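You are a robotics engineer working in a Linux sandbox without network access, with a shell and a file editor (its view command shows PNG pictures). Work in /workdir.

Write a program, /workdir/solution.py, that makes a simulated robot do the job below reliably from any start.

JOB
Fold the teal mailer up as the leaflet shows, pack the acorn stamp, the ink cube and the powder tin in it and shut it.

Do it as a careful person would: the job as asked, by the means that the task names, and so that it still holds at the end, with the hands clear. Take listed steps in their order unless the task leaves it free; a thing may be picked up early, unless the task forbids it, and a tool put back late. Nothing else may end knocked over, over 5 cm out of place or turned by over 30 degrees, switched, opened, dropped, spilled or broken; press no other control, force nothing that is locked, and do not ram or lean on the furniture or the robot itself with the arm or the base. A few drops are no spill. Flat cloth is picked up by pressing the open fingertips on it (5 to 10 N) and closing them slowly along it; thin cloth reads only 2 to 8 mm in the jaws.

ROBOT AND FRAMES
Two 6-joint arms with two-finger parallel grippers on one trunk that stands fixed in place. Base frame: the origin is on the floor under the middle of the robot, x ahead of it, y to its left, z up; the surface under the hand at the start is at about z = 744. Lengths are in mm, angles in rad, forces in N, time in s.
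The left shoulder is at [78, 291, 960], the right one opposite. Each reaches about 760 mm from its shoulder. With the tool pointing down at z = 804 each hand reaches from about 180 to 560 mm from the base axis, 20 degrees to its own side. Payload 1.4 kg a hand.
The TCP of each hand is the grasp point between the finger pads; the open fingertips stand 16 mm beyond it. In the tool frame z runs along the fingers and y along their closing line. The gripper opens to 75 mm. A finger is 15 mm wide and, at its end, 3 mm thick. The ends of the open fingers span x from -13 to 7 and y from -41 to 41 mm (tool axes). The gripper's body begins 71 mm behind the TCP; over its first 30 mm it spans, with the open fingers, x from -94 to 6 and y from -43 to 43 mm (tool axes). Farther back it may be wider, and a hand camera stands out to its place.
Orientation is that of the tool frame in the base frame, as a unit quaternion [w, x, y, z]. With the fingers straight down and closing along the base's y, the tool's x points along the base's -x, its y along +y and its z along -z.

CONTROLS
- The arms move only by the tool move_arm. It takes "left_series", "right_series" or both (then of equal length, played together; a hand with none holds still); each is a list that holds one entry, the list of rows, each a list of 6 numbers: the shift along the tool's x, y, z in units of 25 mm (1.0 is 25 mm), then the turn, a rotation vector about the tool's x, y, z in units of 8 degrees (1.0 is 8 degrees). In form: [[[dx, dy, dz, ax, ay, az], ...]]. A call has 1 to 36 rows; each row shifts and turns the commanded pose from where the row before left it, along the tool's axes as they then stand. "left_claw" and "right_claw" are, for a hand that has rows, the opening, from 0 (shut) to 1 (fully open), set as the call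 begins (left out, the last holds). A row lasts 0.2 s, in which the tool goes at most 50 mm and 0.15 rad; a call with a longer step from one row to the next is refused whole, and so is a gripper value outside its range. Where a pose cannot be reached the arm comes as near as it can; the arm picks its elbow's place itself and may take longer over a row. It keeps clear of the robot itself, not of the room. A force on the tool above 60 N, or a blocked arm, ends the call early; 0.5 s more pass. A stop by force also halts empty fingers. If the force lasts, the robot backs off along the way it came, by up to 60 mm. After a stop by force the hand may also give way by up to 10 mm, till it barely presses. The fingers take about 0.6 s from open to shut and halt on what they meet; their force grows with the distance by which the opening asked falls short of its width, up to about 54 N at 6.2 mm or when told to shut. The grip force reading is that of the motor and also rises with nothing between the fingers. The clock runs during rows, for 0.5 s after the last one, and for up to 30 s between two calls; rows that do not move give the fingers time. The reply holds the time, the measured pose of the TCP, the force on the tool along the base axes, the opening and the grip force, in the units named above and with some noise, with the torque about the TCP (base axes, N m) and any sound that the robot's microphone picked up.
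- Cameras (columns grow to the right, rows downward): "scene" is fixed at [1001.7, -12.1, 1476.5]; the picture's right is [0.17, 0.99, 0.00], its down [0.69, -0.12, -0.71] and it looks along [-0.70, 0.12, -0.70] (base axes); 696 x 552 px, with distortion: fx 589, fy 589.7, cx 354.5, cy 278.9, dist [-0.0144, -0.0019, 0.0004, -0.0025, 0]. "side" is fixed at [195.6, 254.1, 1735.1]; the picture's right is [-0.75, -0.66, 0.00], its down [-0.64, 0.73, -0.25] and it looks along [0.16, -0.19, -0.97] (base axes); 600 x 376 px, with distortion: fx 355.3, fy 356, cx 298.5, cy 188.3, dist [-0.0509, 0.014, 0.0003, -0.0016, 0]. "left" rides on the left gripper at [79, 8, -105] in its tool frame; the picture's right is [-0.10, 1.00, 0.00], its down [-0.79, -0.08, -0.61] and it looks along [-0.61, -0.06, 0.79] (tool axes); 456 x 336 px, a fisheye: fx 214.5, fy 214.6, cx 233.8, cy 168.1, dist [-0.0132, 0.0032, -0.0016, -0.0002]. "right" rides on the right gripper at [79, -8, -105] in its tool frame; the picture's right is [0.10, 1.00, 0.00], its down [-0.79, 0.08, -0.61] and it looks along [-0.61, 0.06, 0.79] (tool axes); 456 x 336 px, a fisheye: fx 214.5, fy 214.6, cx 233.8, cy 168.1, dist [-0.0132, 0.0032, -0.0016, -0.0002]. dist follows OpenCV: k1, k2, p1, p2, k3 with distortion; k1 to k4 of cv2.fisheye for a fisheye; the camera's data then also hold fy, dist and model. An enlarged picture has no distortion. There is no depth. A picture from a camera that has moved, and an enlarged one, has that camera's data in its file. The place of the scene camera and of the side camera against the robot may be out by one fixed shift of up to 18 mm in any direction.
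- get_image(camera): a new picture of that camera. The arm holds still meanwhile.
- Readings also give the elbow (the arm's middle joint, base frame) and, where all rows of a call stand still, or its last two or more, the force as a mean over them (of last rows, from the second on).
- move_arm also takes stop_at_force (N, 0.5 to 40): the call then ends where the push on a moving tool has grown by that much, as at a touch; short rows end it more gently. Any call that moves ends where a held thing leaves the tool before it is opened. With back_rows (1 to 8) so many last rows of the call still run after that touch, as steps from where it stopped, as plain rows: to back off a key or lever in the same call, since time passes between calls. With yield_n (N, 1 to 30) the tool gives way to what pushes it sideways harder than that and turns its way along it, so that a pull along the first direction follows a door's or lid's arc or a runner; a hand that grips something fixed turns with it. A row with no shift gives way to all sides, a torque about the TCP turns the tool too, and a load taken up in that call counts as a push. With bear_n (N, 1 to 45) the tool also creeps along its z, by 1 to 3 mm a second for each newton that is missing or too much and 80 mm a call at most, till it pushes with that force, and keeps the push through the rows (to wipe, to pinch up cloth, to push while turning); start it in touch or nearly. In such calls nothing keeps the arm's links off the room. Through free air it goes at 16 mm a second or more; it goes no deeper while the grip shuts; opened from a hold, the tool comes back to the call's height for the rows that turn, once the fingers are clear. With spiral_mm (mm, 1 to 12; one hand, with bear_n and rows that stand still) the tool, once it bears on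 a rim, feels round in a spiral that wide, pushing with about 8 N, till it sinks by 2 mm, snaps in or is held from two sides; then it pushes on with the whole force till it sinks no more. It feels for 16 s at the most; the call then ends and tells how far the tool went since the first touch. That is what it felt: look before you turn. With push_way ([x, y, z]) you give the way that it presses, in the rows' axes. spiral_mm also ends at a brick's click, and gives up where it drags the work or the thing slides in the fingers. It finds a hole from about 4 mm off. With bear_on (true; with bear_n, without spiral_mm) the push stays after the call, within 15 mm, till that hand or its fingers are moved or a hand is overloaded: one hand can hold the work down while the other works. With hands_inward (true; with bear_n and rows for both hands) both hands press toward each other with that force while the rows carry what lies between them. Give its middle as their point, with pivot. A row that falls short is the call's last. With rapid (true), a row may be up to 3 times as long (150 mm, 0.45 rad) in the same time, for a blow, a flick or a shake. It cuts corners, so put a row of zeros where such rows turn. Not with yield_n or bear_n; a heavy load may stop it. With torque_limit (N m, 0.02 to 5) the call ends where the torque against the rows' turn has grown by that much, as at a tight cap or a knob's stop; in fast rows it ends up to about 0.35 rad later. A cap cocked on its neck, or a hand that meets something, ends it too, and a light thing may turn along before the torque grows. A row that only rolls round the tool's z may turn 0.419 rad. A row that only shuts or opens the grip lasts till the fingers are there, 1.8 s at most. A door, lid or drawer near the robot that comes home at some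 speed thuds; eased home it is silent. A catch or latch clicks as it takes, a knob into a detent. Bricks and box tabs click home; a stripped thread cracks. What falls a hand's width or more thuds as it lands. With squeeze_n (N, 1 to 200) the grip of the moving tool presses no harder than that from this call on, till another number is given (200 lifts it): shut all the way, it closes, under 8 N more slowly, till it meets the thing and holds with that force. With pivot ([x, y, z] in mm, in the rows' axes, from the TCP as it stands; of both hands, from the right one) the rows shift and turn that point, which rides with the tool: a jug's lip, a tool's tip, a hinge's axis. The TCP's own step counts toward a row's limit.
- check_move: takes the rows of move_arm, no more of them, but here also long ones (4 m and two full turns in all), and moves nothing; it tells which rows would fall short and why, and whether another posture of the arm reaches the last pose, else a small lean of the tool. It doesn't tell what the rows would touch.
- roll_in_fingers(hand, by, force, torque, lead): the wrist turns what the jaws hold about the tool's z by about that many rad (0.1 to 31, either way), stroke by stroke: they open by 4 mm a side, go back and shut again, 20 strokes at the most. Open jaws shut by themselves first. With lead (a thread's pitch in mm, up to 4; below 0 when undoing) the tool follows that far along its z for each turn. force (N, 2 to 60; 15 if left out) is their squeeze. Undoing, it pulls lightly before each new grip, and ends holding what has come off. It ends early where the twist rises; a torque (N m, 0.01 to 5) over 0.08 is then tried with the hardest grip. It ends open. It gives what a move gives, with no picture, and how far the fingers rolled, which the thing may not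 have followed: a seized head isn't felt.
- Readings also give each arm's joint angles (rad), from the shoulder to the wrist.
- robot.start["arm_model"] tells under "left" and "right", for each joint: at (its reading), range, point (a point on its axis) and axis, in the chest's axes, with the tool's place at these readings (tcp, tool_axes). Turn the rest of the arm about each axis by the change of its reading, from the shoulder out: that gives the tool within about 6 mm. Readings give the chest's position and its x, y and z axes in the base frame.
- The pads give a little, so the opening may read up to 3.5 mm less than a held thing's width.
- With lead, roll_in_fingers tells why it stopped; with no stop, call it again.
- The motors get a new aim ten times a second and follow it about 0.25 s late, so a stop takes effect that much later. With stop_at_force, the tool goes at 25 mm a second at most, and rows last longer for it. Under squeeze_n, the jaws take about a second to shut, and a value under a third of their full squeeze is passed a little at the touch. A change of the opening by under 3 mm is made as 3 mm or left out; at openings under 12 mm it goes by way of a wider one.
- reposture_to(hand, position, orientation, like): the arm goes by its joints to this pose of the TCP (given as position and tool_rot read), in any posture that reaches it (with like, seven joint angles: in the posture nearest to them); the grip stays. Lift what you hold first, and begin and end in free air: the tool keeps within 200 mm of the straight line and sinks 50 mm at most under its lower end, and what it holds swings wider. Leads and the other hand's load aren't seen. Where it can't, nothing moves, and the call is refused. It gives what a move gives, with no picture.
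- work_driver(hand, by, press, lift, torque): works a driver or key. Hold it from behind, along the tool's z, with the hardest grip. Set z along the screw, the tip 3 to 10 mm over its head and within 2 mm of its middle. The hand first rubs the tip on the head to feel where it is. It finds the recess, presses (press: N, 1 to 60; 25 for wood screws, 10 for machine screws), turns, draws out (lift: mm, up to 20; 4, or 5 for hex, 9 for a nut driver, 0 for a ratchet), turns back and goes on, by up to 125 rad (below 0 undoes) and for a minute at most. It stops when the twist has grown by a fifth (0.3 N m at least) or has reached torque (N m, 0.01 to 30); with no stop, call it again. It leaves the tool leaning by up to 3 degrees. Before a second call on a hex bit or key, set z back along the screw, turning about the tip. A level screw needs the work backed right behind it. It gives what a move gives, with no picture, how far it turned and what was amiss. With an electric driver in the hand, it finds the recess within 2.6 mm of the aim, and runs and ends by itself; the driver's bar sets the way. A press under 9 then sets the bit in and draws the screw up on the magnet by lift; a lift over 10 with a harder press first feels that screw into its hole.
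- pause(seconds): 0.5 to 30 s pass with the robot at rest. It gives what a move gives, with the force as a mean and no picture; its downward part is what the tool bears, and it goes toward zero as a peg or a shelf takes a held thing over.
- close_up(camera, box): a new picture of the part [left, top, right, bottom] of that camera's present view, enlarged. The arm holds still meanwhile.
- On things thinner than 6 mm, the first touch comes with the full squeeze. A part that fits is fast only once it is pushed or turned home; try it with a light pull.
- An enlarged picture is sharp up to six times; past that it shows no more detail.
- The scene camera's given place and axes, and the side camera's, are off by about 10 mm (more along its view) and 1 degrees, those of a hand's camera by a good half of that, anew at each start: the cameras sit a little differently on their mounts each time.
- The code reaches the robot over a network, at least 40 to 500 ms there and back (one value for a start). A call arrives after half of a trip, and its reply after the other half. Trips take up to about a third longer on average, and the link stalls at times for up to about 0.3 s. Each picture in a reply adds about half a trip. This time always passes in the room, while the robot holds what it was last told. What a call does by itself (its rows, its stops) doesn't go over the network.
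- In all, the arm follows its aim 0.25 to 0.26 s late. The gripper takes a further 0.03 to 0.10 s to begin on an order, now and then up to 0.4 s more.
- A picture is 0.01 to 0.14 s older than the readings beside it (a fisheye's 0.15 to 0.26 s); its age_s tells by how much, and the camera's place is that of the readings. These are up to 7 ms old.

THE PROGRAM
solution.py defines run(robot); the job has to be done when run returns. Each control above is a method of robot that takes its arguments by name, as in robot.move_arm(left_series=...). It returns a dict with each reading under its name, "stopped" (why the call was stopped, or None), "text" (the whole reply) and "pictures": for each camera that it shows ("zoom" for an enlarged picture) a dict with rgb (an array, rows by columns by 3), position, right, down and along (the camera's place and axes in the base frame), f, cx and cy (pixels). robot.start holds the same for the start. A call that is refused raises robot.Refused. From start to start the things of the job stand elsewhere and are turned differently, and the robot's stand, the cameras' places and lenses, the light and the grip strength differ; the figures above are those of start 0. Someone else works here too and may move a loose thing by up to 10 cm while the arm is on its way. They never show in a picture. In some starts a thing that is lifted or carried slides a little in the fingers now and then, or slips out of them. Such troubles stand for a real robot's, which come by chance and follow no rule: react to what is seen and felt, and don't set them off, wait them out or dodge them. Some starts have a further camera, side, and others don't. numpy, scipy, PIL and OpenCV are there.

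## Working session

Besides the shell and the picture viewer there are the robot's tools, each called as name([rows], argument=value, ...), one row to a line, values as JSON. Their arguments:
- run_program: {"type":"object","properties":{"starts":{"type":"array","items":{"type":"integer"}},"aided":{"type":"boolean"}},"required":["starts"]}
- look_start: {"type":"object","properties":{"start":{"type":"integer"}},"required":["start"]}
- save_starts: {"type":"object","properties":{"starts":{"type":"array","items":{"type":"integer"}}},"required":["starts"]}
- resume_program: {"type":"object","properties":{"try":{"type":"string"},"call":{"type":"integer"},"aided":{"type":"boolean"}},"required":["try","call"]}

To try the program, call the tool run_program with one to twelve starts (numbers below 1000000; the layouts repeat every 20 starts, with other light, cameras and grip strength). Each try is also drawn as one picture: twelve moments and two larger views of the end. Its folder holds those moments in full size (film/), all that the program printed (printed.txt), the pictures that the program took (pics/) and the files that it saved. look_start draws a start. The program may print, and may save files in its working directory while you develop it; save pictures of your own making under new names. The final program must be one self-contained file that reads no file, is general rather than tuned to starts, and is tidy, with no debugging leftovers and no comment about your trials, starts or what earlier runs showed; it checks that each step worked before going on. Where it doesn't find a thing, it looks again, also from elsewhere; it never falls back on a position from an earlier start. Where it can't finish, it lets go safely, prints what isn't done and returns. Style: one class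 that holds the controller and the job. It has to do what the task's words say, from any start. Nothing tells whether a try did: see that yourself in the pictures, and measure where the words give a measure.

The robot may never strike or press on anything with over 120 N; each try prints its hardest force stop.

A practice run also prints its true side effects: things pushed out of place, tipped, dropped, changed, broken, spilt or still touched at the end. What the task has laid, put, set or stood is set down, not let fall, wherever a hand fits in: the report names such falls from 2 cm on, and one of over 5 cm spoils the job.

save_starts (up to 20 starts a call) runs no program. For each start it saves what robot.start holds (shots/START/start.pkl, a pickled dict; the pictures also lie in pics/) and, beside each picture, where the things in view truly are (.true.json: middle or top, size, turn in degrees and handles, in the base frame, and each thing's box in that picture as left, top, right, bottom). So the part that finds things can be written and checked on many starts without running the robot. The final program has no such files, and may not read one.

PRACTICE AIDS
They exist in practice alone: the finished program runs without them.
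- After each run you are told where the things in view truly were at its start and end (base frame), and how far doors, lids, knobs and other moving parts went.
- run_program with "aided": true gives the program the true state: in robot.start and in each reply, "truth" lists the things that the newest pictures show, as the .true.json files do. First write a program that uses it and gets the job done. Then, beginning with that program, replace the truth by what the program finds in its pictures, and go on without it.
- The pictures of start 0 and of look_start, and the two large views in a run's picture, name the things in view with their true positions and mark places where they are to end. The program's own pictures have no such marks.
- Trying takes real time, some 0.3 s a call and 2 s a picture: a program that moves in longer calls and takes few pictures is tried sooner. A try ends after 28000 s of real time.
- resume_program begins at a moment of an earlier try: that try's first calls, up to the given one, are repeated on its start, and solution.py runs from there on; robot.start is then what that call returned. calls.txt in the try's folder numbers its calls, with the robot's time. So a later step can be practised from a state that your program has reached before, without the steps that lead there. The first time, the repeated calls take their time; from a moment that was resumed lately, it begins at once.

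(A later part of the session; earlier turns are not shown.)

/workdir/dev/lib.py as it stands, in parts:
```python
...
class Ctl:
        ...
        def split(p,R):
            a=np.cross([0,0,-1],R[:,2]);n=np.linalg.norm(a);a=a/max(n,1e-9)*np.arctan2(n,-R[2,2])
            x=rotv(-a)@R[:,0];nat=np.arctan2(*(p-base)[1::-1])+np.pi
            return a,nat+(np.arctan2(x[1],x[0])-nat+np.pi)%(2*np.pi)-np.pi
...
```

```bash
cd /workdir && cat dev/o; for s in 112 116 120; do echo "#### $s"; awk '/^== 18/{p=1} p' runs/080_start$s/out.txt | cut -c1-190 | head -62; done
```

```text
#!/bin/bash
# o RUN FROMSTAGE [TOSTAGE]: only lines with changes/looks
sed -n "/^== $2 /,/^== ${3:-99} /p" /workdir/runs/$1*/out.txt | grep -v '| *$' | sed 's/ e [-0-9 ]* F/ F/' | cut -c1-${W:-130}
#### 112
== 18 shut the lid, from call 402
 1395#403 R 131 -20 147 e 1 0 -3 F 0 0 -1 g49 | 
 1395 look64 R 0.90  d 1 1 0 0 tip 1 -2 0
 1369#405 R 96 -45 100 e 3 0 0 F 0 -1 1 g38 | 
 1370 look65 R 0.82  d -1 -1 0 1 tip -1 0 0
 1371#407 R 96 -12 28 e 4 0 0 F 3 -4 1 g23 | 
 1372#408 R 95 -12 28 e 2 0 0 F 1 -2 0 g9 | Y=163
 1397#409 R 99 -19 18 e 6 -7 -10 F 0 0 26 g9 | 
 1398#410 L -131 -21 149 e -1 -1 -1 F 0 4 1 g0 | 
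 1398 look66 L 0.89  d 0 -3 0 0 tip -3 0 0
 1405#412 L -200 22 131 e 0 2 1 F 0 1 -1 g60 | 
 1406#413 L -101 121 120 e 1 0 1 F -1 3 0 g60 | 
 1407#414 L -101 51 128 e 1 -3 0 F 0 4 1 g60 | l=0 llw=2
 1408#415 L -67 50 127 e 1 -4 -1 F -1 2 -1 g60 | 
 863#416 L -66 51 124 e 2 -3 0 F 0 -1 2 g2 | llw=0
 1411#417 L -70 47 119 e -2 -7 -5 F 0 2 21 g2 | l=-2
 1377#418 R 92 -11 28 e 3 1 0 F 4 -4 0 g9 | 
 1378#419 R 91 -12 28 e 2 0 0 F 1 0 1 g23 | 
 1379#420 R 191 -44 99 e 2 1 -1 F -3 4 0 g23 | bw=91
 1421#421 R 186 104 104 e 1 0 -2 F -1 -3 1 g60 | 
 1422 look67 R 0.80  d -1 0 0 0 tip -1 3 0 l=3(-2)
 1423#423 R 120 105 104 e 2 1 -2 F 0 4 0 g60 | 
 1425#424 R 115 65 102 e 0 -11 -4 F 0 6 -2 g60 L -70 48 119 e -2 -6 -5 F 0 -1 22 g2 | rlw=21 X=377 yaw=-83
 1425#425 R 110 53 103 e -1 -13 -3 F 1 5 -1 g60 L -69 47 119 e -1 -7 -5 F 0 0 22 g2 | rlw=42
 1425#426 R 98 43 105 e -3 -14 -1 F 0 5 -1 g60 L -69 47 119 e -1 -7 -5 F -1 1 20 g2 | rlw=65
 1425#427 R 84 41 106 e -3 -11 0 F 1 3 -3 g60 L -69 45 119 e -1 -9 -5 F 0 2 20 g2 | rlw=87
 1425#428 R 73 46 108 e -3 -7 2 F 1 2 1 g60 L -69 45 119 e -1 -9 -5 F -1 3 22 g2 | rlw=107
 1425#429 R 60 63 108 e -2 2 2 F 1 -1 1 g60 L -69 44 119 e -1 -10 -5 F -1 4 23 g2 | rlw=149
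 1425#430 R 55 72 107 e 1 7 1 F 4 -9 2 g45 L -69 45 119 e -1 -9 -5 F 1 2 22 g2 | rlw=172 X=380 yaw=-81
 1428#431 R 59 54 103 e 2 -2 -3 F 0 1 0 g22 | rlw=161
 1428#432 R 58 52 103 e 1 -2 -3 F -2 1 0 g5 | rlw=172
 1428#433 R 58 52 103 e 1 -2 -3 F 1 -2 -1 g5 | 
 1431#434 R 59 45 94 e 2 -9 -12 F -1 1 17 g5 L -68 52 124 e 0 -2 0 F 1 -3 1 g2 | 
 1433#435 L -68 52 124 e 0 -2 0 F 1 -2 0 g37 | 
 1434#436 L -174 55 141 e 1 1 1 F 1 -2 0 g37 | 
 1444#437 L -184 80 116 e 1 1 0 F -1 4 0 g0 | 
 1445 look68 L 0.88  d -2 1 0 0 tip 1 2 0 l=3(-2)
 1446#439 L -121 80 115 e 0 1 -1 F -1 2 0 g0 | 
 1447#440 L -76 9 120 e 11 -8 4 F -3 2 -1 g0 | llw=115 X=373 Y=160 yaw=-79
 1450#441 L -75 -4 108 e 12 -8 3 F -2 3 0 g0 R 58 33 95 e 1 -8 -9 F 4 2 14 g5 | l=13 X=375 Y=162 yaw=-81
 1450#442 L -74 -16 94 e 13 -10 2 F -3 3 -1 g0 R 58 24 92 e 1 -7 -9 F 0 2 9 g5 | l=26
 1450#443 L -75 -21 79 e 12 -10 0 F 0 0 2 g0 R 57 17 87 e 0 -6 -8 F 2 1 11 g5 | l=38
 1452#444 L -141 5 93 e 0 1 -1 F 2 -2 -1 g0 | llw=87 Ax=-43
 1453#445 L -140 -5 200 e 0 0 0 F 1 -2 -2 g0 | 
 1466#446 R 59 21 89 e 2 -4 -7 F 2 -3 8 g5 | l=36 X=377
 1467 look69 L 0.90  d -3 0 0 -2 tip 1 -2 0
 1468#448 L -23 -11 184 e 2 1 0 F -2 -5 -1 g75 | 
 1469#449 L -21 -22 126 e 4 16 7 F -1 2 30 g75 | l=45 tf=2 X=379
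 1471 look70 L 0.44/0.46/0.17 BAD d 0 0 0 0 tip 0 0 0 l=39(45) t=80(2)
 1473#451 L -18 4 124 e 7 12 14 F -5 0 43 g59 | l=50 X=384 yaw=-78 Ax=-45
 1473#452 L -18 2 124 e 7 7 14 F -4 -4 44 g52 | Iy=2
 1473#453 L -18 1 123 e 7 5 13 F -5 -7 43 g44 | l=55 Z=751 tilt=4 At=4 Ix=6 It=4 Pt=4
 1474#454 R 63 33 85 e 6 9 -11 F -5 7 -13 g7 | Y=160 Ix=4 Py=2
 1475#455 R 61 28 87 e 4 3 -9 F 0 0 0 g24 | rlw=152 l=66 X=396 Y=165 Z=755 yaw=-75 Ay=-4 Az=8 Iy=-4 Py=-1 Pz=15
  STOP 456 stopped in row 3 (right hand): the held thing left the tool; the commanded pose is now the measured one
 1476#459 R 136 24 95 e 1 0 -1 F 0 2 -2 g22 | rlw=103 Y=171 Z=747 yaw=-70 tilt=0 Ax=-50 Az=11 At=0 It=0 Px=52 Py=-3 Pz=11 Pt=0
 1477#460 R 195 37 102 e 0 0 -1 F 0 -1 1 g22 | 
 1481 look71 L 0.22/0.34/0.46 BAD d 0 0 0 0 tip 0 0 0 l=39(65) t=108(2)
 1482#462 L -27 -16 96 e -2 -3 -3 F 1 2 1 g45 | l=75
 1481 look72 L 0.15/0.55 BAD d 0 0 0 0 tip 0 0 0 l=48(75) t=108(2)
 1482#464 L -27 -18 90 e -2 0 1 F -1 -3 13 g44 | l=79 llw=89
 1481 look73 L 0.14/0.55 BAD d 0 0 0 0 tip 0 0 0 l=56(79) t=108(2) lw=85(89) rw=100(104)
#### 116
== 18 shut the lid, from call 411
 1395#412 R 128 -20 151 e -2 0 1 F 0 2 0 g51 | 
 1395 look62 R 0.90  d 1 -1 0 0 tip 0 0 0
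 1369#414 R 92 -45 101 e -1 0 1 F 0 0 2 g37 | 
 1370 look63 R 0.84  d -1 -1 0 1 tip -1 0 0
 1371#416 R 93 -11 29 e 1 1 1 F 3 -3 1 g23 | 
 1372#417 R 92 -11 29 e 0 1 1 F 2 -3 0 g9 | 
 1397#418 R 96 -18 21 e 3 -6 -7 F 1 -2 25 g9 | 
 1398#419 L -131 -21 149 e -1 -1 -1 F 0 3 0 g0 | 
 1398 look64 L 0.91  d 2 -2 0 0 tip -2 -2 0
 1405#421 L -200 21 131 e 0 1 1 F 1 -2 -1 g60 | 
 1406#422 L -102 128 115 e 0 0 0 F -1 5 -1 g60 | 
 1407#423 L -102 50 127 e 0 -4 -1 F -1 5 0 g60 | llw=2 l=0
 1408#424 L -69 49 127 e -1 -5 -1 F 0 1 0 g60 | 
 863#425 L -70 51 126 e -2 -3 2 F 0 -1 2 g2 | llw=-2 l=-2
 1411#426 L -72 47 119 e -4 -7 -5 F -1 0 24 g2 | 
 1377#427 R 90 -13 29 e -1 1 1 F 3 -2 0 g9 | 
 1378#428 R 90 -14 28 e 0 0 0 F -1 2 0 g23 | riw=94
 1379#429 R 191 -48 100 e 0 -1 0 F -3 2 0 g23 | bw=91
 1421#430 R 184 104 107 e 0 0 1 F -2 -5 0 g60 | 
 1422 look65 R 0.92  d 0 -1 0 0 tip -2 2 0 l=2(-2)
 1423#432 R 118 102 106 e 0 -2 0 F 0 3 -1 g60 | 
 1425#433 R 114 66 105 e -2 -10 -1 F 1 5 -1 g59 L -72 49 119 e -4 -5 -5 F -4 -1 26 g2 | rlw=34
 1425#434 R 107 52 106 e -4 -14 0 F -1 6 -2 g59 L -72 48 120 e -4 -6 -4 F -4 -1 26 g2 | rlw=55
 1425#435 R 96 43 108 e -5 -14 2 F 0 0 -1 g60 L -72 48 119 e -4 -6 -5 F -3 1 26 g2 | rlw=74
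 1425#436 R 82 41 109 e -5 -11 3 F 2 -1 2 g60 L -72 47 119 e -4 -7 -5 F -4 1 26 g2 | rlw=92
 1425#437 R 71 46 111 e -6 -7 5 F 3 -6 0 g60 L -72 46 119 e -4 -8 -5 F -3 2 26 g2 | rlw=110
 1425#438 R 59 64 112 e -3 3 6 F 3 -7 2 g60 L -72 45 119 e -4 -9 -5 F -3 3 27 g2 | rlw=144
 1425#439 R 54 72 111 e -1 6 5 F 3 -6 1 g45 L -72 45 119 e -4 -9 -5 F -3 2 24 g2 | rlw=172
 1428#440 R 57 52 107 e 0 -4 1 F -1 2 -2 g22 | rlw=154 Y=137
 1428#441 R 57 52 107 e 0 -2 1 F -2 4 0 g6 | rlw=172
 1428#442 R 57 52 106 e 0 -2 0 F -1 3 0 g6 | 
 1431#443 R 57 45 98 e 0 -9 -8 F -1 5 18 g6 L -70 50 126 e -2 -4 2 F -2 -3 5 g2 | 
 1433#444 L -70 50 126 e -2 -4 2 F 0 0 0 g37 | 
 1434#445 L -175 54 140 e 0 0 0 F -1 4 -1 g37 | 
 1444#446 L -184 80 115 e 0 1 -1 F 1 0 -1 g0 | 
 1445 look66 L 0.85  d -2 2 0 0 tip 3 3 0 l=2(-2)
 1446#448 L -121 79 114 e 0 0 -2 F 0 3 0 g0 | 
 1447#449 L -77 10 120 e 10 -8 4 F -1 -1 -1 g0 | llw=112 X=380
 1450#450 L -75 -5 109 e 12 -9 4 F -3 2 -1 g0 R 58 35 98 e 1 -7 -6 F 4 0 17 g6 | llw=114 l=13
 1450#451 L -75 -16 93 e 12 -11 1 F -1 1 0 g0 R 58 25 95 e 1 -7 -5 F 3 2 10 g6 | l=26 Y=139
 1450#452 L -74 -22 78 e 13 -11 -1 F -2 1 2 g0 R 57 18 90 e 0 -6 -4 F 3 1 9 g6 | l=38
 1452#453 L -142 3 93 e -1 -1 -1 F 1 1 -2 g0 | llw=87
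 1453#454 L -138 -6 199 e 2 -1 -1 F -1 -2 -2 g0 | 
 1466#455 R 57 20 93 e 0 -5 -3 F 4 -2 8 g6 | X=382 Iy=0
 1467 look67 L 0.84  d 1 0 0 -3 tip 0 -7 0
 1468#457 L -26 -13 183 e -1 -1 0 F -1 -5 -2 g75 | yaw=-85
 1469#458 L -23 -23 125 e 2 16 6 F -3 -1 27 g75 | l=47 tf=2 Z=748 tilt=2 At=2 It=2 Pt=2
 1471 look68 L 0.37/0.33/0.37 BAD d 0 0 0 0 tip 0 0 0 l=39(48) t=80(2) lw=84(88)
 1473#460 L -23 4 124 e 2 12 15 F -5 1 41 g59 | l=53 Z=750 tilt=4 At=4 Iy=2 It=4 Py=2 Pt=4
 1473#461 L -23 17 125 e 2 23 15 F -4 -1 27 g52 | l=74 X=380 Z=771 yaw=-89 tilt=27 Ay=10 Az=8 At=27 Iy=7 Iz=8 It=27 Py=7 Pz=9 Pt=27
 1473#462 L -23 16 124 e 2 20 14 F -3 -1 27 g44 | Iy=9
 1474#463 R 62 32 85 e 5 7 -11 F -6 7 -6 g6 | X=378 yaw=-91 tilt=29 At=29 It=29 Pt=29
 1475#464 R 60 23 84 e 3 -2 -11 F 0 0 -7 g23 | bw=83 l=76 rlw=163 X=374 Z=763 tilt=18 Ay=8 At=18 It=18 Py=10 Pt=18
 1476#465 R 135 25 96 e 0 0 0 F 0 1 -2 g22 | l=64 rlw=103 X=397 Z=746 yaw=-77 tilt=0 Ay=4 Az=12 At=0 Ix=-7 Iy=3 Iz=11 It=0 Py=6 Pz=11 Pt=0
 1477#466 R 195 38 102 e 0 1 -1 F -1 0 -3 g22 | bw=90
 1481 look69 L 0.32/0.21/0.28 BAD d 0 0 0 0 tip 0 0 0 l=39(64) t=108(2) lw=84(88)
 1482#468 L -26 -14 97 e -1 -2 -2 F 1 4 1 g44 | l=74
 1481 look70 L 0.23/0.17/0.17 BAD d 0 0 0 0 tip 0 0 0 l=48(74) t=108(2) lw=84(88)
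 1482#470 L -26 -20 87 e -1 -2 -2 F 1 4 0 g44 | llw=89 l=81
 1481 look71 L 0.19/0.41/0.15 BAD d 0 0 0 0 tip 0 0 0 l=56(81) t=108(2) lw=84(89)
 1482#472 L -27 -26 79 e -2 -4 -2 F 1 2 2 g44 | l=87
#### 120
== 18 shut the lid, from call 422
 1395#423 R 130 -20 151 e 0 0 1 F 1 1 0 g48 | 
 1395 look59 R 0.89  d -1 1 0 0 tip 1 0 0
 1369#425 R 93 -44 102 e 1 1 2 F 1 -1 0 g37 | 
 1370 look60 R 0.83  d -1 -1 0 0 tip -1 0 0
 1371#427 R 93 -11 32 e 0 1 4 F 3 -2 0 g22 | 
 1372#428 R 93 -11 31 e 0 1 3 F 1 -2 0 g9 | 
 1397#429 R 96 -17 24 e 4 -5 -4 F 0 0 26 g9 | 
 1398#430 L -131 -21 150 e -1 -1 0 F 0 1 1 g0 | 
 1398 look61 L 0.89  d 1 0 0 -1 tip 0 -2 0
 1405#432 L -201 21 131 e -1 1 1 F 1 -3 -1 g60 | 
 1406#433 L -102 130 114 e 0 -1 1 F 0 4 -1 g60 | 
 1407#434 L -102 50 129 e 0 -4 1 F 0 5 -1 g60 | bw=91 l=-1 llw=2
 1408#435 L -70 49 129 e -2 -5 1 F 0 -3 0 g60 | 
 863#436 L -68 50 126 e 0 -4 2 F -1 -2 4 g2 | llw=-1
 1411#437 L -71 47 120 e -3 -7 -4 F 0 2 26 g2 | 
 1377#438 R 93 -9 31 e 0 2 3 F 0 -2 2 g9 | 
 1378#439 R 94 -10 30 e 1 1 2 F -1 2 0 g23 | 
 1379#440 R 196 -45 101 e 3 -1 1 F -2 4 -1 g23 | 
 1421#441 R 185 105 108 e 1 1 2 F -3 -6 0 g60 | 
 1422 look62 R 0.76  d 0 0 0 0 tip -1 1 0 l=2(-2)
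 1423#443 R 121 105 109 e 2 1 3 F 1 -1 1 g60 | 
 1425#444 R 115 66 106 e -1 -10 0 F 1 8 -1 g60 L -71 48 120 e -3 -6 -4 F -1 -1 25 g2 | rlw=27 llw=1 X=376 Y=130 yaw=-83
 1425#445 R 108 53 106 e -2 -13 0 F 2 6 -2 g60 L -72 47 120 e -4 -7 -4 F 0 -2 25 g2 | rlw=44 Ay=0 Ix=-2
 1425#446 R 97 45 108 e -4 -12 2 F 2 3 -2 g60 L -70 46 120 e -2 -8 -4 F -3 1 27 g2 | rlw=67
 1425#447 R 84 42 110 e -4 -10 4 F 3 -3 0 g60 L -70 45 121 e -2 -9 -3 F -2 2 24 g2 | rlw=88
 1425#448 R 71 46 112 e -5 -7 6 F 2 -4 0 g60 L -70 45 121 e -2 -9 -3 F -5 0 24 g2 | rlw=110
 1425#449 R 59 62 114 e -3 1 8 F 2 -5 1 g60 L -71 44 120 e -3 -10 -4 F 0 2 24 g2 | rlw=146
 1425#450 R 54 72 113 e -1 6 7 F 3 -4 2 g45 L -71 44 120 e -3 -10 -4 F 1 3 24 g2 | rlw=172 X=378 Ix=0
 1428#451 R 58 54 106 e 1 -3 0 F -1 3 -1 g22 | rlw=153 llw=-2 X=381 Y=128 yaw=-80
 1428#452 R 58 52 107 e 1 -2 1 F 1 4 0 g5 | rlw=172 X=378 yaw=-82
 1428#453 R 59 52 106 e 2 -2 0 F 1 -1 0 g5 | 
 1431#454 R 58 47 99 e 1 -7 -7 F 2 0 19 g5 L -68 51 126 e 0 -3 2 F 0 2 3 g2 | llw=0 Ay=2
 1433#455 L -69 51 126 e -1 -3 2 F 0 0 1 g37 | 
 1434#456 L -177 56 143 e -2 2 3 F 0 -3 -1 g37 | 
 1444#457 L -184 78 116 e 0 -1 0 F 0 2 0 g0 | Y=130
 1445 look63 L 0.87  d -2 1 0 0 tip 2 3 0 l=2(-2)
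 1446#459 L -121 79 117 e 0 0 1 F -1 3 0 g0 | 
 1447#460 L -77 8 123 e 10 -9 7 F -2 4 0 g0 | llw=110 X=375
 1450#461 L -75 -6 110 e 12 -10 5 F -2 3 -1 g0 R 59 35 99 e 2 -6 -5 F 1 2 13 g5 | l=13 llw=112 X=377 Ix=-2
 1450#462 L -75 -16 96 e 12 -11 3 F -2 -1 1 g0 R 58 25 97 e 1 -6 -4 F 0 3 7 g5 | l=26 llw=114
 1450#463 L -75 -23 81 e 12 -12 2 F -3 0 2 g0 R 57 17 92 e 0 -6 -3 F 2 0 11 g5 | l=38
 1452#464 L -143 4 95 e -2 0 1 F 2 0 -2 g0 | llw=87
 1453#465 L -139 -7 199 e 1 -2 -1 F 0 1 -1 g0 | 
 1466#466 R 57 21 94 e 0 -3 -2 F -1 3 3 g5 | X=379 Y=133 yaw=-84 Ay=0
 1467 look64 L 0.89  d 0 1 0 -4 tip 2 -9 0
 1468#468 L -26 -12 185 e -1 1 1 F -2 -4 -3 g75 | l=36
 1469#469 L -21 -21 127 e 4 17 8 F -2 1 24 g74 | l=44 tf=2
 1471 look65 L 0.40/0.40/0.13 BAD d 0 0 0 0 tip 0 0 0 l=40(44) t=80(2)
 1473#471 L -18 5 125 e 7 13 16 F -4 0 39 g60 | l=48 X=384 Y=131 yaw=-81
 1473#472 L -18 3 125 e 7 8 15 F -6 -4 41 g53 | l=50
 1473#473 L -17 4 125 e 8 8 15 F -5 -6 38 g44 | l=55 X=386 Y=129 Z=751 tilt=5 Ay=2 At=5 It=5 Py=2 Pt=5
 1474#474 R 62 34 88 e 5 10 -8 F -4 7 -10 g6 | l=66 X=382 Z=762 yaw=-85 tilt=18 Ay=4 At=18 Ix=0 Iy=6 It=18 Py=9 Pz=8 Pt=18
 1475#475 R 59 25 89 e 2 1 -7 F 1 1 1 g23 | l=62 rlw=149 X=392 Y=140 Z=750 yaw=-71 tilt=2 Ax=-52 Ay=-14 Az=9 At=2 Iy=-4 It=2 Px=53 Py=30 Pz=12 Pt=2
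 1476#476 R 135 26 97 e 0 2 1 F -1 2 -2 g22 | l=60 rlw=103 X=387 Y=143 Z=746 tilt=0 Az=11 At=0 Ix=2 It=0 Pz=10 Pt=0
 1477#477 R 197 40 104 e 2 2 1 F -1 -3 2 g22 | Py=32
 1481 look66 L 0.14/0.23/0.13 BAD d 0 0 0 0 tip 0 0 0 l=40(60) t=108(2)
 1482#479 L -26 -15 98 e -1 -3 -1 F 1 3 0 g44 | l=71 X=382
 1481 look67 L 0.18/0.67  d 1 10 0 15 tip 6 2 0 l=48(71) t=108(2) lw=85(88)
 1482#481 L -27 -22 87 e -2 -4 -2 F 0 1 3 g44 | l=79 llw=89 X=377 yaw=-68 Ay=-12 Iy=-2 Py=30
 1481 look68 L 0.53  d -5 1 0 1 tip 3 5 0 l=56(79) t=108(2) lw=85(89)
 1482#483 L -27 -25 80 e -2 -3 -1 F 1 2 3 g44 | l=85 X=375
```

```bash
cd /workdir && for s in 080_start111 080_start117 080_start118 080_start119 075_start90 075_start82; do echo "#### $s"; awk '/^== 18/{p=1} p' runs/$s/out.txt | grep -A8 -E '^ 14(66|5[0-9]|6[0-9])#[0-9]+ R [0-9]+ (19|2[0-9]) (8|9)[0-9] e[^L]*$' | head -9 | cut -c1-150; done; ls runs/080_start120 | tr '\n' ' ' | cut -c1-100; cat dev/mont.py
```

```text
#### 080_start111
#### 080_start117
 1466#424 R 57 22 92 e 0 -3 -3 F 1 0 7 g6 | 
 1467 look61 L 0.88  d 1 0 0 -2 tip 0 -6 0
 1468#426 L -26 -13 183 e -1 0 -1 F -2 -4 -1 g75 | 
 1469#427 L -28 -37 117 e -3 2 -2 F -1 -1 7 g75 | tf=95
 1471 look62 L 0.68  d -1 1 0 0 tip 1 1 0
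 1473#429 L -27 -13 107 e -2 -5 -3 F 0 2 3 g60 | tf=100 X=378 Ay=0
 1473#430 L -27 -11 107 e -2 -6 -3 F 0 0 3 g53 | tf=108
 1473#431 L -27 -8 107 e -2 -4 -3 F 0 2 2 g46 | tf=116
 1474#432 R 57 21 95 e 0 -3 -1 F -1 1 -1 g6 | tf=119 X=376 yaw=-85
#### 080_start118
 1466#443 R 57 22 92 e 0 -3 -4 F 2 -4 7 g6 | X=379 Y=124
 1467 look83 L 0.86  d -1 2 0 -2 tip 3 -4 0
 1468#445 L -26 -13 185 e -1 0 1 F 0 -6 -1 g75 | 
 1469#446 L -28 -39 120 e -3 -1 1 F 1 -2 5 g75 | tf=89 Ay=3
 1471 look84 L 0.71  d 0 2 0 0 tip 2 0 0
 1473#448 L -26 -11 109 e -1 -4 0 F 1 2 5 g60 | tf=97 X=384
 1473#449 L -26 -10 109 e -1 -5 -1 F 1 2 2 g53 | tf=106
 1473#450 L -26 -7 109 e -1 -3 -1 F 1 2 4 g44 | tf=116 X=382
 1474#451 R 58 23 93 e 1 -1 -3 F 3 -4 0 g6 | yaw=-87
#### 080_start119
 1466#405 R 55 23 93 e -2 -1 -3 F 0 -2 5 g6 | X=375
 1467 look63 L 0.85  d -1 2 0 -3 tip 3 -5 0
 1468#407 L -24 -14 185 e 1 -1 1 F -1 -3 -1 g75 | 
 1469#408 L -26 -38 116 e -1 1 -3 F 0 -1 4 g75 | tf=95
 1471 look64 L 0.70  d 0 1 0 0 tip 1 0 0
 1473#410 L -25 -10 107 e 0 -3 -2 F 1 1 4 g60 | tf=100 X=380 yaw=-88
 1473#411 L -25 -8 107 e 0 -3 -3 F 1 2 4 g52 | tf=109
 1473#412 L -25 -6 107 e 0 -2 -3 F 0 3 2 g44 | tf=119 X=378 Py=0
 1474#413 R 55 23 95 e -2 -2 -1 F 1 -1 1 g6 | Y=133 yaw=-90
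#### 075_start90
 1450#415 R 56 23 96 e -1 -2 0 F 2 1 1 g6 | Y=110 yaw=-86
 1451#416 R 56 22 95 e -1 -2 -1 F 0 2 -2 g23 | rlw=156
 1452#417 R 134 26 96 e -1 2 0 F -1 1 -1 g23 | rlw=122
 1453#418 R 194 39 103 e -1 2 0 F -1 -1 -2 g23 | 
 1457 look58 L 0.72  d 4 1 0 -1 tip 0 -5 0 t=110(117) rw=100(121)
 1458#420 L -29 -14 97 e -4 -2 -2 F 1 2 4 g45 | rlw=117 l=47 X=373
 1457 look59 L 0.81  d 2 0 0 -1 tip 0 -3 0 rw=100(117)
 1458#422 L -29 -19 87 e -4 -1 -2 F 0 0 5 g45 | rlw=104 l=56 tf=115 X=376 Y=108 Ix=3 Iy=-2
 1457 look60 L 0.71  d 3 0 0 -1 tip 0 -3 0 rw=100(104)
#### 075_start82
 1450#444 R 57 21 94 e 0 -4 -2 F 0 2 0 g6 | Y=113 yaw=-88 Py=-2
 1451#445 R 57 20 94 e 0 -4 -2 F 1 1 -2 g23 | rlw=157
 1452#446 R 135 23 97 e 0 -1 1 F 0 -2 1 g23 | rlw=131
 1453#447 R 194 36 105 e -1 -2 1 F -1 -1 -1 g23 | 
 1457 look75 L 0.73  d 2 0 0 -1 tip 0 -2 0 t=106(120) rw=100(130)
 1458#449 L -28 -17 97 e -3 -4 -1 F 1 1 5 g44 | rlw=127 l=47
 1457 look76 L 0.67  d -1 -1 0 0 tip 0 1 0 t=109(119) rw=100(127)
 1458#451 L -28 -22 86 e -3 -4 -3 F 0 1 5 g44 | rlw=122 l=56 tf=118
 1457 look77 L 0.59  d -1 0 0 0 tip 0 1 0 t=108(117) rw=100(121)
c043.png c073.png c075.png c077.png calls.txt ck_122_236.0.pkl ck_159_295.9.pkl ck_188_357.0.pkl ck_
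import sys,glob,cv2,numpy as np,os
# usage: mont.py [run|-] [pattern] [cols] [width] [gamma]
a=sys.argv[1:]+[None]*5
run=sorted(glob.glob('/workdir/runs/*'),key=lambda x:int(os.path.basename(x).split('_')[0]))[-1] if a[0] in(None,'-') else glob.glob(f'/workdir/runs/{a[0]}*')[0]
fs=sorted(f for p in (a[1] or 's*').split(',') for f in glob.glob(f'{run}/{p}.png'));cols=int(a[2] or 3);W=int(a[3] or 520);g=float(a[4] or .75)
ims=[]
for f in fs:
    im=cv2.imread(f);k=min(W/im.shape[1],W*.78/im.shape[0]);im=cv2.resize(im,None,fx=k,fy=k,interpolation=cv2.INTER_AREA if k<1 else cv2.INTER_CUBIC)
    im=(255*(im/255)**g).astype('u1');o=np.zeros((int(W*.78)+1,W+1,3),'u1');o[:im.shape[0],:im.shape[1]]=im
    cv2.putText(o,os.path.basename(f)[:-4],(3,14),0,.5,(0,0,255),2);ims.append(o)
cols=min(cols,len(ims))
while len(ims)%cols: ims.append(0*ims[0])
cv2.imwrite('/workdir/v/a.png',np.vstack([np.hstack(ims[i:i+cols]) for i in range(0,len(ims),cols)]));print(run,len(fs))
```

```bash
cd /workdir && cat > dev/mm.py <<'E'
import sys,glob,cv2,numpy as np,os
# usage: mm.py cols width RUN:pattern[,pattern] ...
cols,W=int(sys.argv[1]),int(sys.argv[2]);ims=[]
for a in sys.argv[3:]:
    r,ps=a.split(':');run=glob.glob(f'/workdir/runs/{r}*')[0]
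    for p in ps.split(','):
        for f in sorted(glob.glob(f'{run}/{p}*.png')):
            im=cv2.imread(f);k=min(W/im.shape[1],W*.76/im.shape[0]);im=cv2.resize(im,None,fx=k,fy=k,interpolation=cv2.INTER_AREA if k<1 else cv2.INTER_CUBIC)
            im=(255*(im/255)**.75).astype('u1');o=np.zeros((int(W*.76)+1,W+1,3),'u1');o[:im.shape[0],:im.shape[1]]=im
            cv2.putText(o,r[4:]+' '+os.path.basename(f)[:-4],(3,14),0,.5,(0,0,255),2);ims.append(o)
cols=min(cols,len(ims))
while len(ims)%cols: ims.append(0*ims[0])
cv2.imwrite('/workdir/v/a.png',np.vstack([np.hstack(ims[i:i+cols]) for i in range(0,len(ims),cols)]));print(len(ims))
E
python dev/mm.py 2 640 080_start112:s069,s070 080_start120:s064,s065 080_start117:s061,s062
```

```text
6
```

View /workdir/v/a.png

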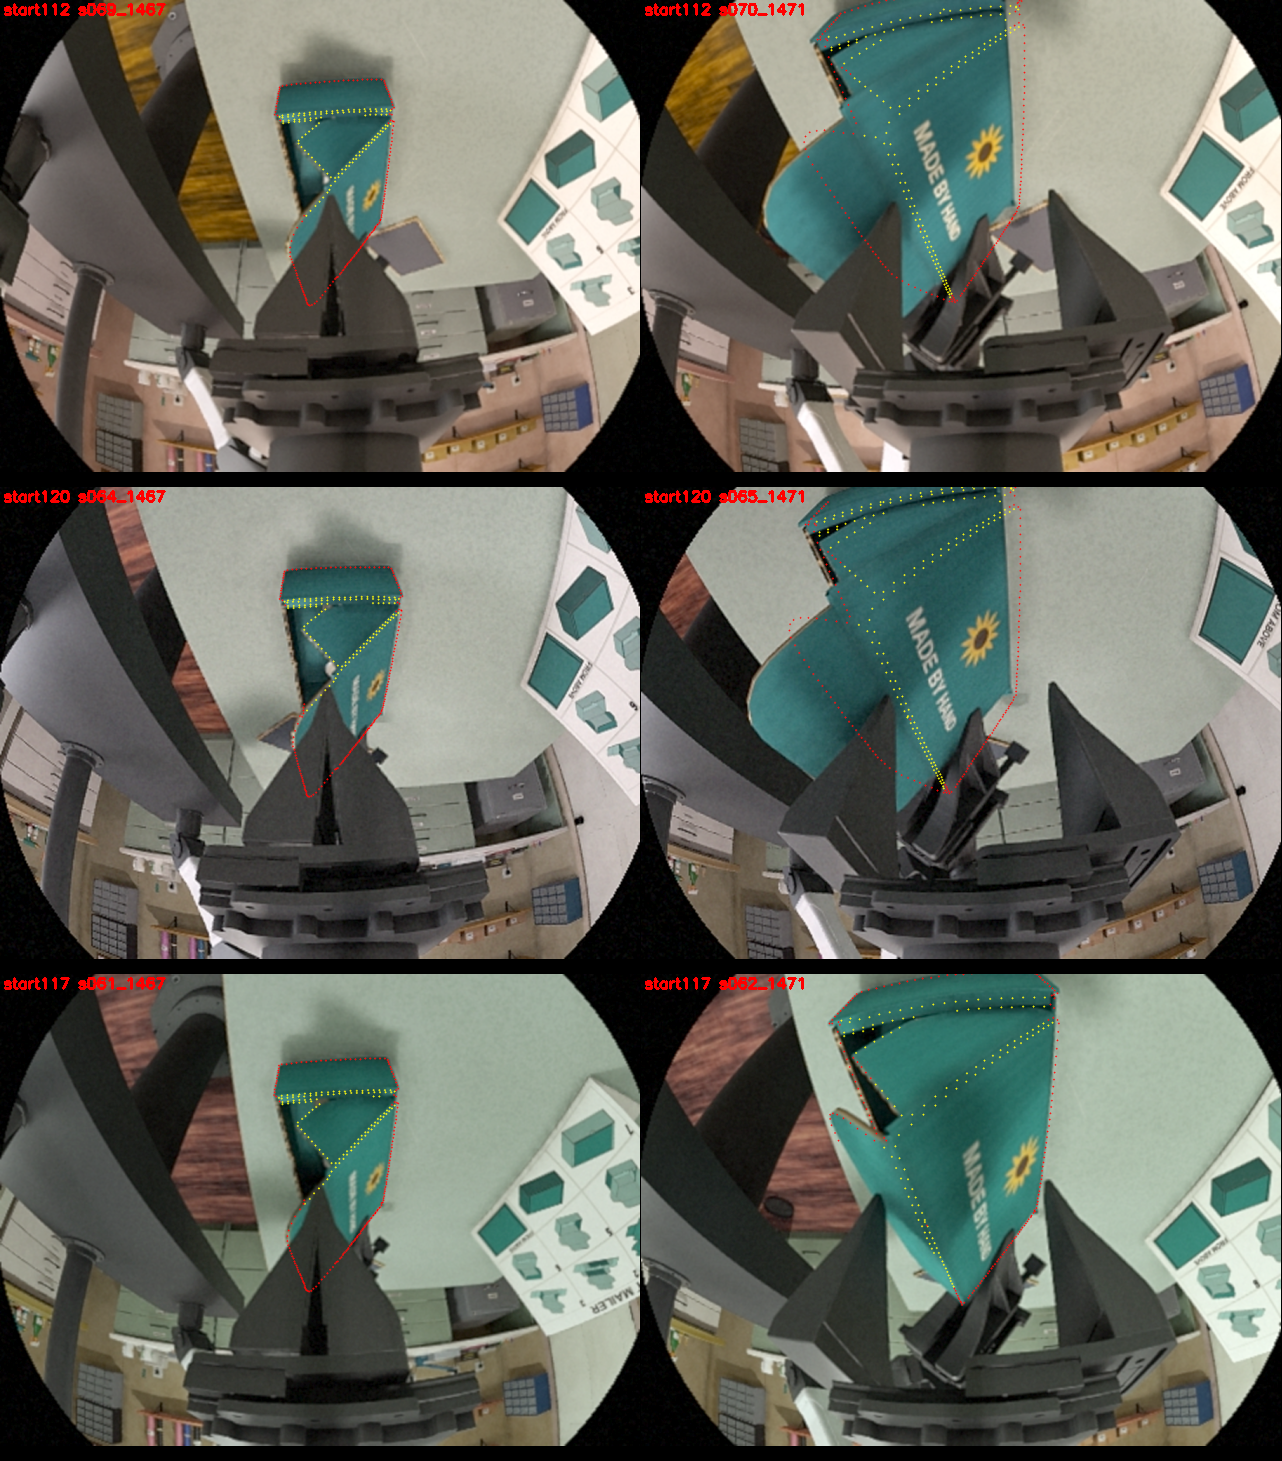

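```bash
cd /workdir && sed -n 520,830p dev/sol.py
```

```text
    def depth(self, frames, eye, points):
        """How far beyond each point the ray to it first meets the mailer."""
        reach = np.full(len(points), np.inf)
        for number, (turn, shift) in enumerate(zip(*frames)):
            start, rays = (eye - shift) @ turn, unit(points - eye) @ turn
            length = (np.copysign(1.5, start[2]) - start[2]) / (rays[:, 2] + 1e-9)
            u, v = np.clip(2 * (start[:2] + rays[:, :2] * length[:, None]) + 600.5, 0, 1199).astype(int).T
            reach = np.where((self.labels[v, u] == number) & (length > 0), np.minimum(reach, length), reach)
        return reach - np.linalg.norm(points - eye, axis=1)

    def edges(self, camera, folds):
        """The rim points in view: numbers, flat and true places, ways out, and which border on the table."""
        frames, eye = self.panel_frames(folds), camera['position']
        turns, shifts = frames[0][RIM_PANEL], frames[1][RIM_PANEL]
        flat = RIM + 1.5 * Z * np.sign(((eye - shifts) * turns[..., 2]).sum(1))[:, None]
        points, out = np.einsum('nij,nj->ni', turns, flat) + shifts, np.einsum('nij,nj->ni', turns, RIM_OUT)
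        slant = abs((unit(points - eye) * turns[..., 2]).sum(1))
        beyond = self.depth(frames, eye, points + 6 * out)
        keep = np.flatnonzero((self.depth(frames, eye, points - out) > -3) & (beyond > 5) & (slant > .17))
        return keep, flat[keep], points[keep], out[keep], np.isinf(beyond[keep])

    def seek(self, camera, reach, turn):
        """Moves the mailer's place to where its outline best matches the picture, within these bounds."""
        _, _, points, out, outer = self.edges(camera, self.folds)
        origin = self.frame()[0]
        points, out = points[outer][::3] - origin, out[outer][::3]
        steps = np.linspace(-reach, reach, 2 * int(reach // 14) + 5)
        shifts = grid(steps, steps, 0).reshape(-1, 1, 3)
        best = (-np.inf, ZERO, 0)
        for yaw in np.radians(np.linspace(-turn, turn, 2 * int(turn // 5) + 3)):
            inside, outside = (sample(camera['share'], project(camera, origin + shifts + (points + d * out) @ rot(yaw * Z).T))
                               for d in (-10, 10))
            score = np.nansum(inside - outside, 1)
            best = max(best, (score.max(), shifts[score.argmax(), 0], yaw), key=lambda entry: entry[0])
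        self.estimate[PLACE] += [*best[1], best[2]]

    def silhouette(self, camera, folds):
        turns, shifts = (part[RIM_PANEL] for part in self.panel_frames(folds))
        pixels = np.round(16 * project(camera, np.einsum('nij,nj->ni', turns, RIM) + shifts)).astype('i4')
        inside = np.zeros(camera['share'].shape, 'u1')
        for number in NUMBER.values():
            cv2.fillPoly(inside, [pixels[RIM_PANEL == number]], 1, shift=4)
        return inside > 0

    def settle(self, camera):
        """The folds, within their play, whose silhouette matches the picture best."""
        def merit(folds):
            stray = np.square((folds - self.folds) / (self.play + 1e-6)).sum()
            return np.nansum(camera['share'][self.silhouette(camera, folds)]) - 40 * stray

        folds, moves = self.folds, np.diag(self.play)[self.play > 2]
        if self.play[NUMBER['back']] and self.play[NUMBER['lid']]:
            moves = [*moves, 4. * np.array([(name == 'back') - 1.3 * (name == 'lid') for name in PANELS])]
        for span in (3, 1.5, .7):
            for move in moves:
                folds = max((folds + move * part for part in np.linspace(-span, span, 7)), key=merit)
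        return folds

    def fit(self, camera, doubt, start, windows):
        """Fits the camera's place and the folds that have play to the edges in the picture.

        Gives the camera's motion, its remaining doubt, the folds, their play and the share of the outline found.
        """
        free = np.flatnonzero(self.play)
        prior = np.diag(np.r_[np.zeros(6), self.play[free] ** -2])
        prior[:6, :6] = np.linalg.inv(doubt)
        change = np.r_[np.zeros(6), (start - self.folds)[free]]
        nudges = np.r_[[.1] * 3, [1e-3] * 3, [.1] * len(free)]

        def folds(values):
            angles = self.folds.copy()
            angles[free] += values[6:]
            return angles

        def pixels(values, flat):
            turns, shifts = (part[RIM_PANEL[keep]] for part in self.panel_frames(folds(values)))
            return project(shifted(camera, values), np.einsum('nij,nj->ni', turns, flat) + shifts)

        for window in windows:
            keep, flat, _, _, outer = self.edges(shifted(camera, change), folds(change))
            here = pixels(change, flat)
            normals = unit(pixels(change, flat + np.cross(Z, RIM_OUT[keep])) - here)[:, ::-1] * [1, -1]
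            normals *= np.sign((normals * (pixels(change, flat + RIM_OUT[keep]) - here)).sum(1))[:, None]
            offsets = np.arange(-window - 1, window + 1.1, .25)
            line = here[:, None] + normals[:, None] * offsets[:, None]
            if window > 4:
                profile = 30 * sample(camera['share'], line)
            else:
                profile = sample(camera['teal'], line)
            drop = profile[:, :-8] - profile[:, 8:]
            in_view = np.isfinite(drop[:, drop.shape[1] // 2])
            drop = np.nan_to_num(np.where(outer[:, None], drop, abs(drop) * (window <= 4)))
            index = (drop * (1 - .3 * (offsets[4:-4] / window) ** 2 * (window > 4))).argmax(1)
            miss = offsets[4:-4][index]
            found = in_view & (drop.max(1) > (7 if window > 4 else 4.5)) & (abs(miss) < window)
            slope = np.column_stack([((pixels(change + n, flat) - here) * normals).sum(1) / n.sum()
                                     for n in np.diag(nudges)])
            noise, step = max(.5, window / 5), 0 * change
            for softness in (4, 2, 1, 1):
                weight = found * np.where(outer, .12, .04) / (noise ** 2 + ((miss - slope @ step) / softness) ** 2)
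                sureness = prior + slope.T @ (weight[:, None] * slope)
                step = np.linalg.solve(sureness, slope.T @ (weight * miss) - prior @ change)
            change = change + step
        good = found & (abs(miss) < 1.6)
        self.debug = (here, in_view, outer, good)
        left_over, play = np.linalg.inv(sureness), 0 * self.play
        play[free] = np.minimum(self.play[free], np.hypot(np.sqrt(left_over.diagonal()[6:]), 3))
        return change[:6], left_over[:6, :6], folds(change), play, good[outer].sum() / (in_view[outer].sum() + 5)

    def loosen(self, shift):
        """Allows for the mailer having slid by about so much."""
        self.doubt[PLACE, PLACE] += np.diag([shift, shift, 0, shift / 150]) ** 2

    def look(self, hand, slid=2, search=False):
        """Updates the mailer's place, its folds and the arm's errors; says whether the picture fitted."""
        camera, read = self.develop(self.picture(hand)), self.chain(hand, self.joints(hand))
        before, results = (self.estimate, self.doubt), []
        for reach in (0, 35, 120):
            self.estimate, self.doubt = before[0].copy(), before[1].copy()
            self.loosen(slid + reach / 3)
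            if reach:
                self.seek(camera, reach, reach / 3)
            lever = np.zeros((6, len(self.estimate)))
            lever[:, PLACE] = -carry(camera['position'] - self.frame()[0])[:, [0, 1, 2, 5]]
            lever[:, ERRORS[hand]] = carry(camera['position'] - read[0]) @ self.error_basis(hand, *read)
            doubt = lever @ self.doubt @ lever.T + np.diag([.7] * 3 + [.004] * 3) ** 2
            windows = (24, 18, 13, 9, 6, 4, 3, 3)[0 if search or reach else 2:]
            motion, left_over, folds, play, share = self.fit(camera, doubt, self.settle(camera), windows)
            gain = self.doubt @ lever.T @ np.linalg.inv(doubt)
            results.append((share - reach / (5000 if search else 500), self.estimate + gain @ motion,
                            self.doubt - gain @ (doubt - left_over) @ gain.T, folds, play))
            if share > (.75 if search else .5):
                break
        best = max(results, key=lambda result: result[0])
        self.estimate, self.doubt, self.folds, self.play = best[1:] if best[0] > .5 else (*before, self.folds, self.play)
        return best[0] > .5

    def fold(self, name):
        return self.folds[NUMBER[name]]

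    def expect(self, angles, play=6):
        """Notes at what angles these folds should now stand, give or take `play`."""
        for name, angle in angles.items():
            self.folds[NUMBER[name]], self.play[NUMBER[name]] = angle, play

    def inspect(self, hand, slid=4, views=None):
        """Looks at the mailer from above, and from elsewhere if that picture doesn't fit."""
        k = SIDE[hand]
        for x, y, z in views or ((130, -20, 150), (170, 20, 170), (110, -50, 200)):
            self.to(hand, leaning(-20 * k, 10, -Y), (k * x, y, z))
            if self.look(hand, slid, search=True):
                return
        raise Trouble("the mailer doesn't look as it should")

    def calibrate(self, hand):
        """Learns an arm's errors by looking at the mailer with the wrist in various postures."""
        k = SIDE[hand]
        self.claw[hand] = 1.
        for number, (x, y, z, to_x, to_y, camera) in enumerate((
                (-20, 60, 130, 10, 10, -X), (-20, 130, 80, 15, 45, -X), (-20, 130, 80, 20, -10, -X),
                (-70, 45, 80, 15, 0, -k * Y), (30, 60, 70, 5, 35, -k * Y))):
            place = self.frame()[0]
            point = vec(np.clip(place[0], 340, 420) + x, place[1] - k * y, place[2] + z)
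            self.go(hand, Aim(point, leaning(to_x, k * to_y, camera), TIP, ZERO))
            if number == 0:
                self.find_mount(hand)
            self.look(hand, slid=1, search=True)

    def find_mailer(self):
        self.park(RIGHT)
        for x, y in ((390, 170), (340, 90), (430, 250)):
            self.go(LEFT, Aim(vec(x, y, 920), leaning(-10, 0, -X), TIP, ZERO), claw=1)
            self.estimate[PLACE][:2] = 380, 170
            self.seek(self.develop(self.picture(LEFT)), 200, 180)
            if self.look(LEFT, slid=20, search=True):
                break
        else:
            raise Trouble("the mailer isn't in view")
        self.calibrate(LEFT)
        self.park(LEFT)
        self.calibrate(RIGHT)

    # ---- Making room

    def chart(self, cameras):
        """Maps how far each spot of the table is from any sharp edge but the mailer's own."""
        origin, turn = self.frame()
        spots = grid(*CHART, origin[2] - 1.5)
        u, v = np.moveaxis(np.clip(2 * (spots - origin) @ turn[:, :2] + 600, 0, 1199).astype(int), 2, 0)
        rooms = []
        for camera in cameras:
            light = (70 * np.log1p(cv2.GaussianBlur(camera['rgb'].astype('f4'), (0, 0), 1.3) / 15)).astype('u1')
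            seen = distance(np.isnan(camera['share'])) > 14
            edge = (cv2.Canny(light, 13, 22, L2gradient=True) > 0) & seen
            edge &= distance(self.silhouette(camera, self.folds)) > 4
            edge, seen = (sample(mask.astype('f4'), project(camera, spots)) > .2 for mask in (edge, seen))
            edge &= distance(self.labels[v, u] < 255) > 4
            _, parts, sizes, _ = cv2.connectedComponentsWithStats((distance(edge) < 2).astype('u1'))
            edge &= sizes[parts, 2:4].max(2) > 16
            seen &= np.linalg.norm(spots - camera['position'], axis=2) < 620
            rooms.append(np.where(seen, 2 * distance(edge), np.inf))
        self.room = np.take_along_axis(np.sort(rooms, 0), np.isfinite(rooms).sum(0)[None] // 2, 0)[0]

    def laid(self, places, points):
        """The x and y of these points of the mailer at each of these places (x, y, yaw in degrees)."""
        (x, y, yaw), (right, back) = places.T[..., None], np.transpose(points)[:2]
        return x + right * cos(yaw) - back * sin(yaw), y + right * sin(yaw) + back * cos(yaw)

    def clearance(self, places, outline):
        return self.room[tuple(np.clip((value - span[0]) / 2, 0, len(span) - 1).astype(int)
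                               for value, span in zip(self.laid(places, outline), CHART))].min(1)

    def place(self):
        x, y, _, yaw = self.estimate[PLACE]
        return vec(x, y, (np.degrees(yaw) + 270) % 360 - 270)

    def cramp(self, places):
        """By how much the base plate would be in the way of the hand in front, or of the rising panels."""
        x = self.laid(places, [(25, -111), (-118, -108), (-143, -94), (-218, -48)])[0]
        return (vec(40, 0, 0, 0) + self.plate - x).max(1).clip(0)

    def best_place(self, outline, wish, spread):
        """The place nearest to `wish` that has room for this outline and for the hand in front, and a free way there."""
        places = np.stack(np.meshgrid(np.arange(262, 470, 4.), np.arange(40, 280, 10.), np.arange(-96, -58, 4.)), -1)
        places = np.vstack([self.place(), places.reshape(-1, 3)])
        core = outline.clip(None, (230, 243, 0))
        cost = np.square((places - wish) / spread).sum(1) + 3 * self.cramp(places) ** 2
        cost += np.square(self.cramp(places - 30 * X) / 8)
        cost += np.interp(self.clearance(places, core), [2, 4], [300, 0])
        touches = [self.clearance(places, outline.clip(None, (230, y, 0))) < 3 for y in range(247, 270, 5)]
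        cost += 20 * np.maximum.accumulate(touches).sum(0)
        cost += np.interp(self.clearance(places, outline), [4, 10, 22], [35, 7, 0])
        for part in (.35, .7):
            cost += 40 * (self.clearance(places[0] + part * (places - places[0]), core) < 2)
        return places[cost.argmin()]

    def survey(self):
        cameras = []
        for hand, places in ((RIGHT, (-70,)), (LEFT, (120, 320))):
            self.park(OTHER[hand])
            for y in places:
                for x, lean in ((350, -22), (440, 18)):
                    self.go(hand, Aim(vec(x, y, self.frame()[0][2] + 170), leaning(lean, 0, -X), TIP, ZERO), claw=0)
                    cameras.append(self.develop(self.picture(hand)))
        self.chart(cameras)

    def haul(self, hand, goal):
        """Slides the mailer over the table to a place, by the hand that pinches it."""
        origin, way, aim = self.frame()[0], goal - self.place(), self.aims[hand]
        shift, turn, before = way * (1, 1, 0), np.radians(way) * Z, self.lag(hand, aim)
        self.go(hand, *[aim._replace(point=origin + shift * t + rot(turn * t) @ (aim.point - origin), axes=rot(turn * t) @ aim.axes)
                        for t in np.linspace(0, 1, 3 + int(np.linalg.norm(way * (1, 1, 2)) / 12))], step=15)
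        self.catch_up(hand, before)
        self.estimate[PLACE] += [*shift, turn[2]]
        self.loosen(5)

    def catch_up(self, hand, allowed=ZERO):
        """Aims farther for a moment, until a hand that trails over the table is there."""
        goal = self.aims[hand]
        for _ in range(3):
            lag = (self.lag(hand, goal) - allowed) * (1, 1, 0)
            if np.linalg.norm(lag) < 3 or self.load(hand) > 22:
                break
            self.go(hand, self.aims[hand]._replace(point=self.aims[hand].point + .8 * lag), step=8)
        self.go(hand, goal, step=10)

    def pushes(self, nook, goal):
        """Pushes at one nook: how far each would leave the mailer from the goal, its hand, stroke and outcome."""
        spot, (heading, leeway, run_up) = vec(*nook[:2], 0), nook[2:]
        start, landing = (self.aim(spot - back * compass(heading), np.eye(3)).point for back in (0, run_up))
        room = min(12, *self.clearance(np.array([self.place(), goal]), RIM))
        if self.clearance(landing[None], [ZERO]) < 5:
            return
        for angle in self.place()[2] + heading + np.linspace(-leeway, leeway, 9):
            yaw = self.place()[2]
            for length in range(5, 160, 5):
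                arm, end = rot(np.radians(yaw) * Z) @ (spot - 55 * Y), start + length * compass(angle)
                yaw += np.degrees(5 * np.cross(arm, compass(angle))[2] / (130 ** 2 + arm @ arm))
                place = vec(*(end - rot(np.radians(yaw) * Z) @ spot)[:2], yaw)
                reach, hand = min((np.linalg.norm(([landing, end] - arm['point'][0])[:, :2], axis=1).max(), hand)
                                  for hand, arm in self.arms.items())
                if abs(angle - yaw - heading) > leeway + 5 or min(landing[0], end[0]) < 215 or reach > 660:
                    break
                cramped = max(0, room - self.clearance(place[None], RIM)[0])
                yield np.linalg.norm((goal - place) * (1, .8, 2.3)) + 2 * cramped, nook, hand, end - start, place

    def shove(self, nook, hand, stroke, place):
        """Sets a fingertip on the table at a nook of the flat mailer and slides it along."""
        self.park(OTHER[hand])
        spot, run_up = vec(*nook[:2], -2), nook[4] * compass(nook[2])
        outward = (self.aim(spot, np.eye(3)).point + stroke / 2 - self.arms[hand]['point'][0]) * (1, 1, 0)
        reach = np.linalg.norm(outward) + abs(stroke @ unit(outward)) / 2
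        outward, stroke = [unit(outward), stroke] @ self.frame()[1]
        lean = np.interp(reach, [420, 660], [28, 45], left=0)
        axes = facing(outward * sin(lean) - Z * cos(lean), -outward)
        spot, force = spot + 6.7 * sin(lean) * Z, 3 * unit(stroke) - 5 * Z
        self.to(hand, axes, spot - run_up + 60 * Z, claw=0)
        self.look(hand)
        self.to(hand, axes, spot - run_up + 8 * Z)
        self.go(hand, self.aim(spot - run_up, axes, -4 * Z), self.aim(spot, axes, 3 * unit(run_up) - 5 * Z),
                self.aim(spot + unit(stroke), axes, force), self.aim(spot + stroke, axes, force), step=7)
        self.catch_up(hand)
        self.shift(hand, 6 * Z - 4 * unit(stroke), 110 * Z, step=20)
        self.estimate[PLACE] += [*(place - self.place())[:2], 0, np.radians(place - self.place())[2]]
        if not self.look(hand, 4 + np.linalg.norm(stroke) / 8, search=True):
            self.inspect(hand)

    def lay_out(self):
        """Pushes the flat mailer, bit by bit, to where both hands can work on it."""
        if self.room is None:
            self.scan(THINGS)
```

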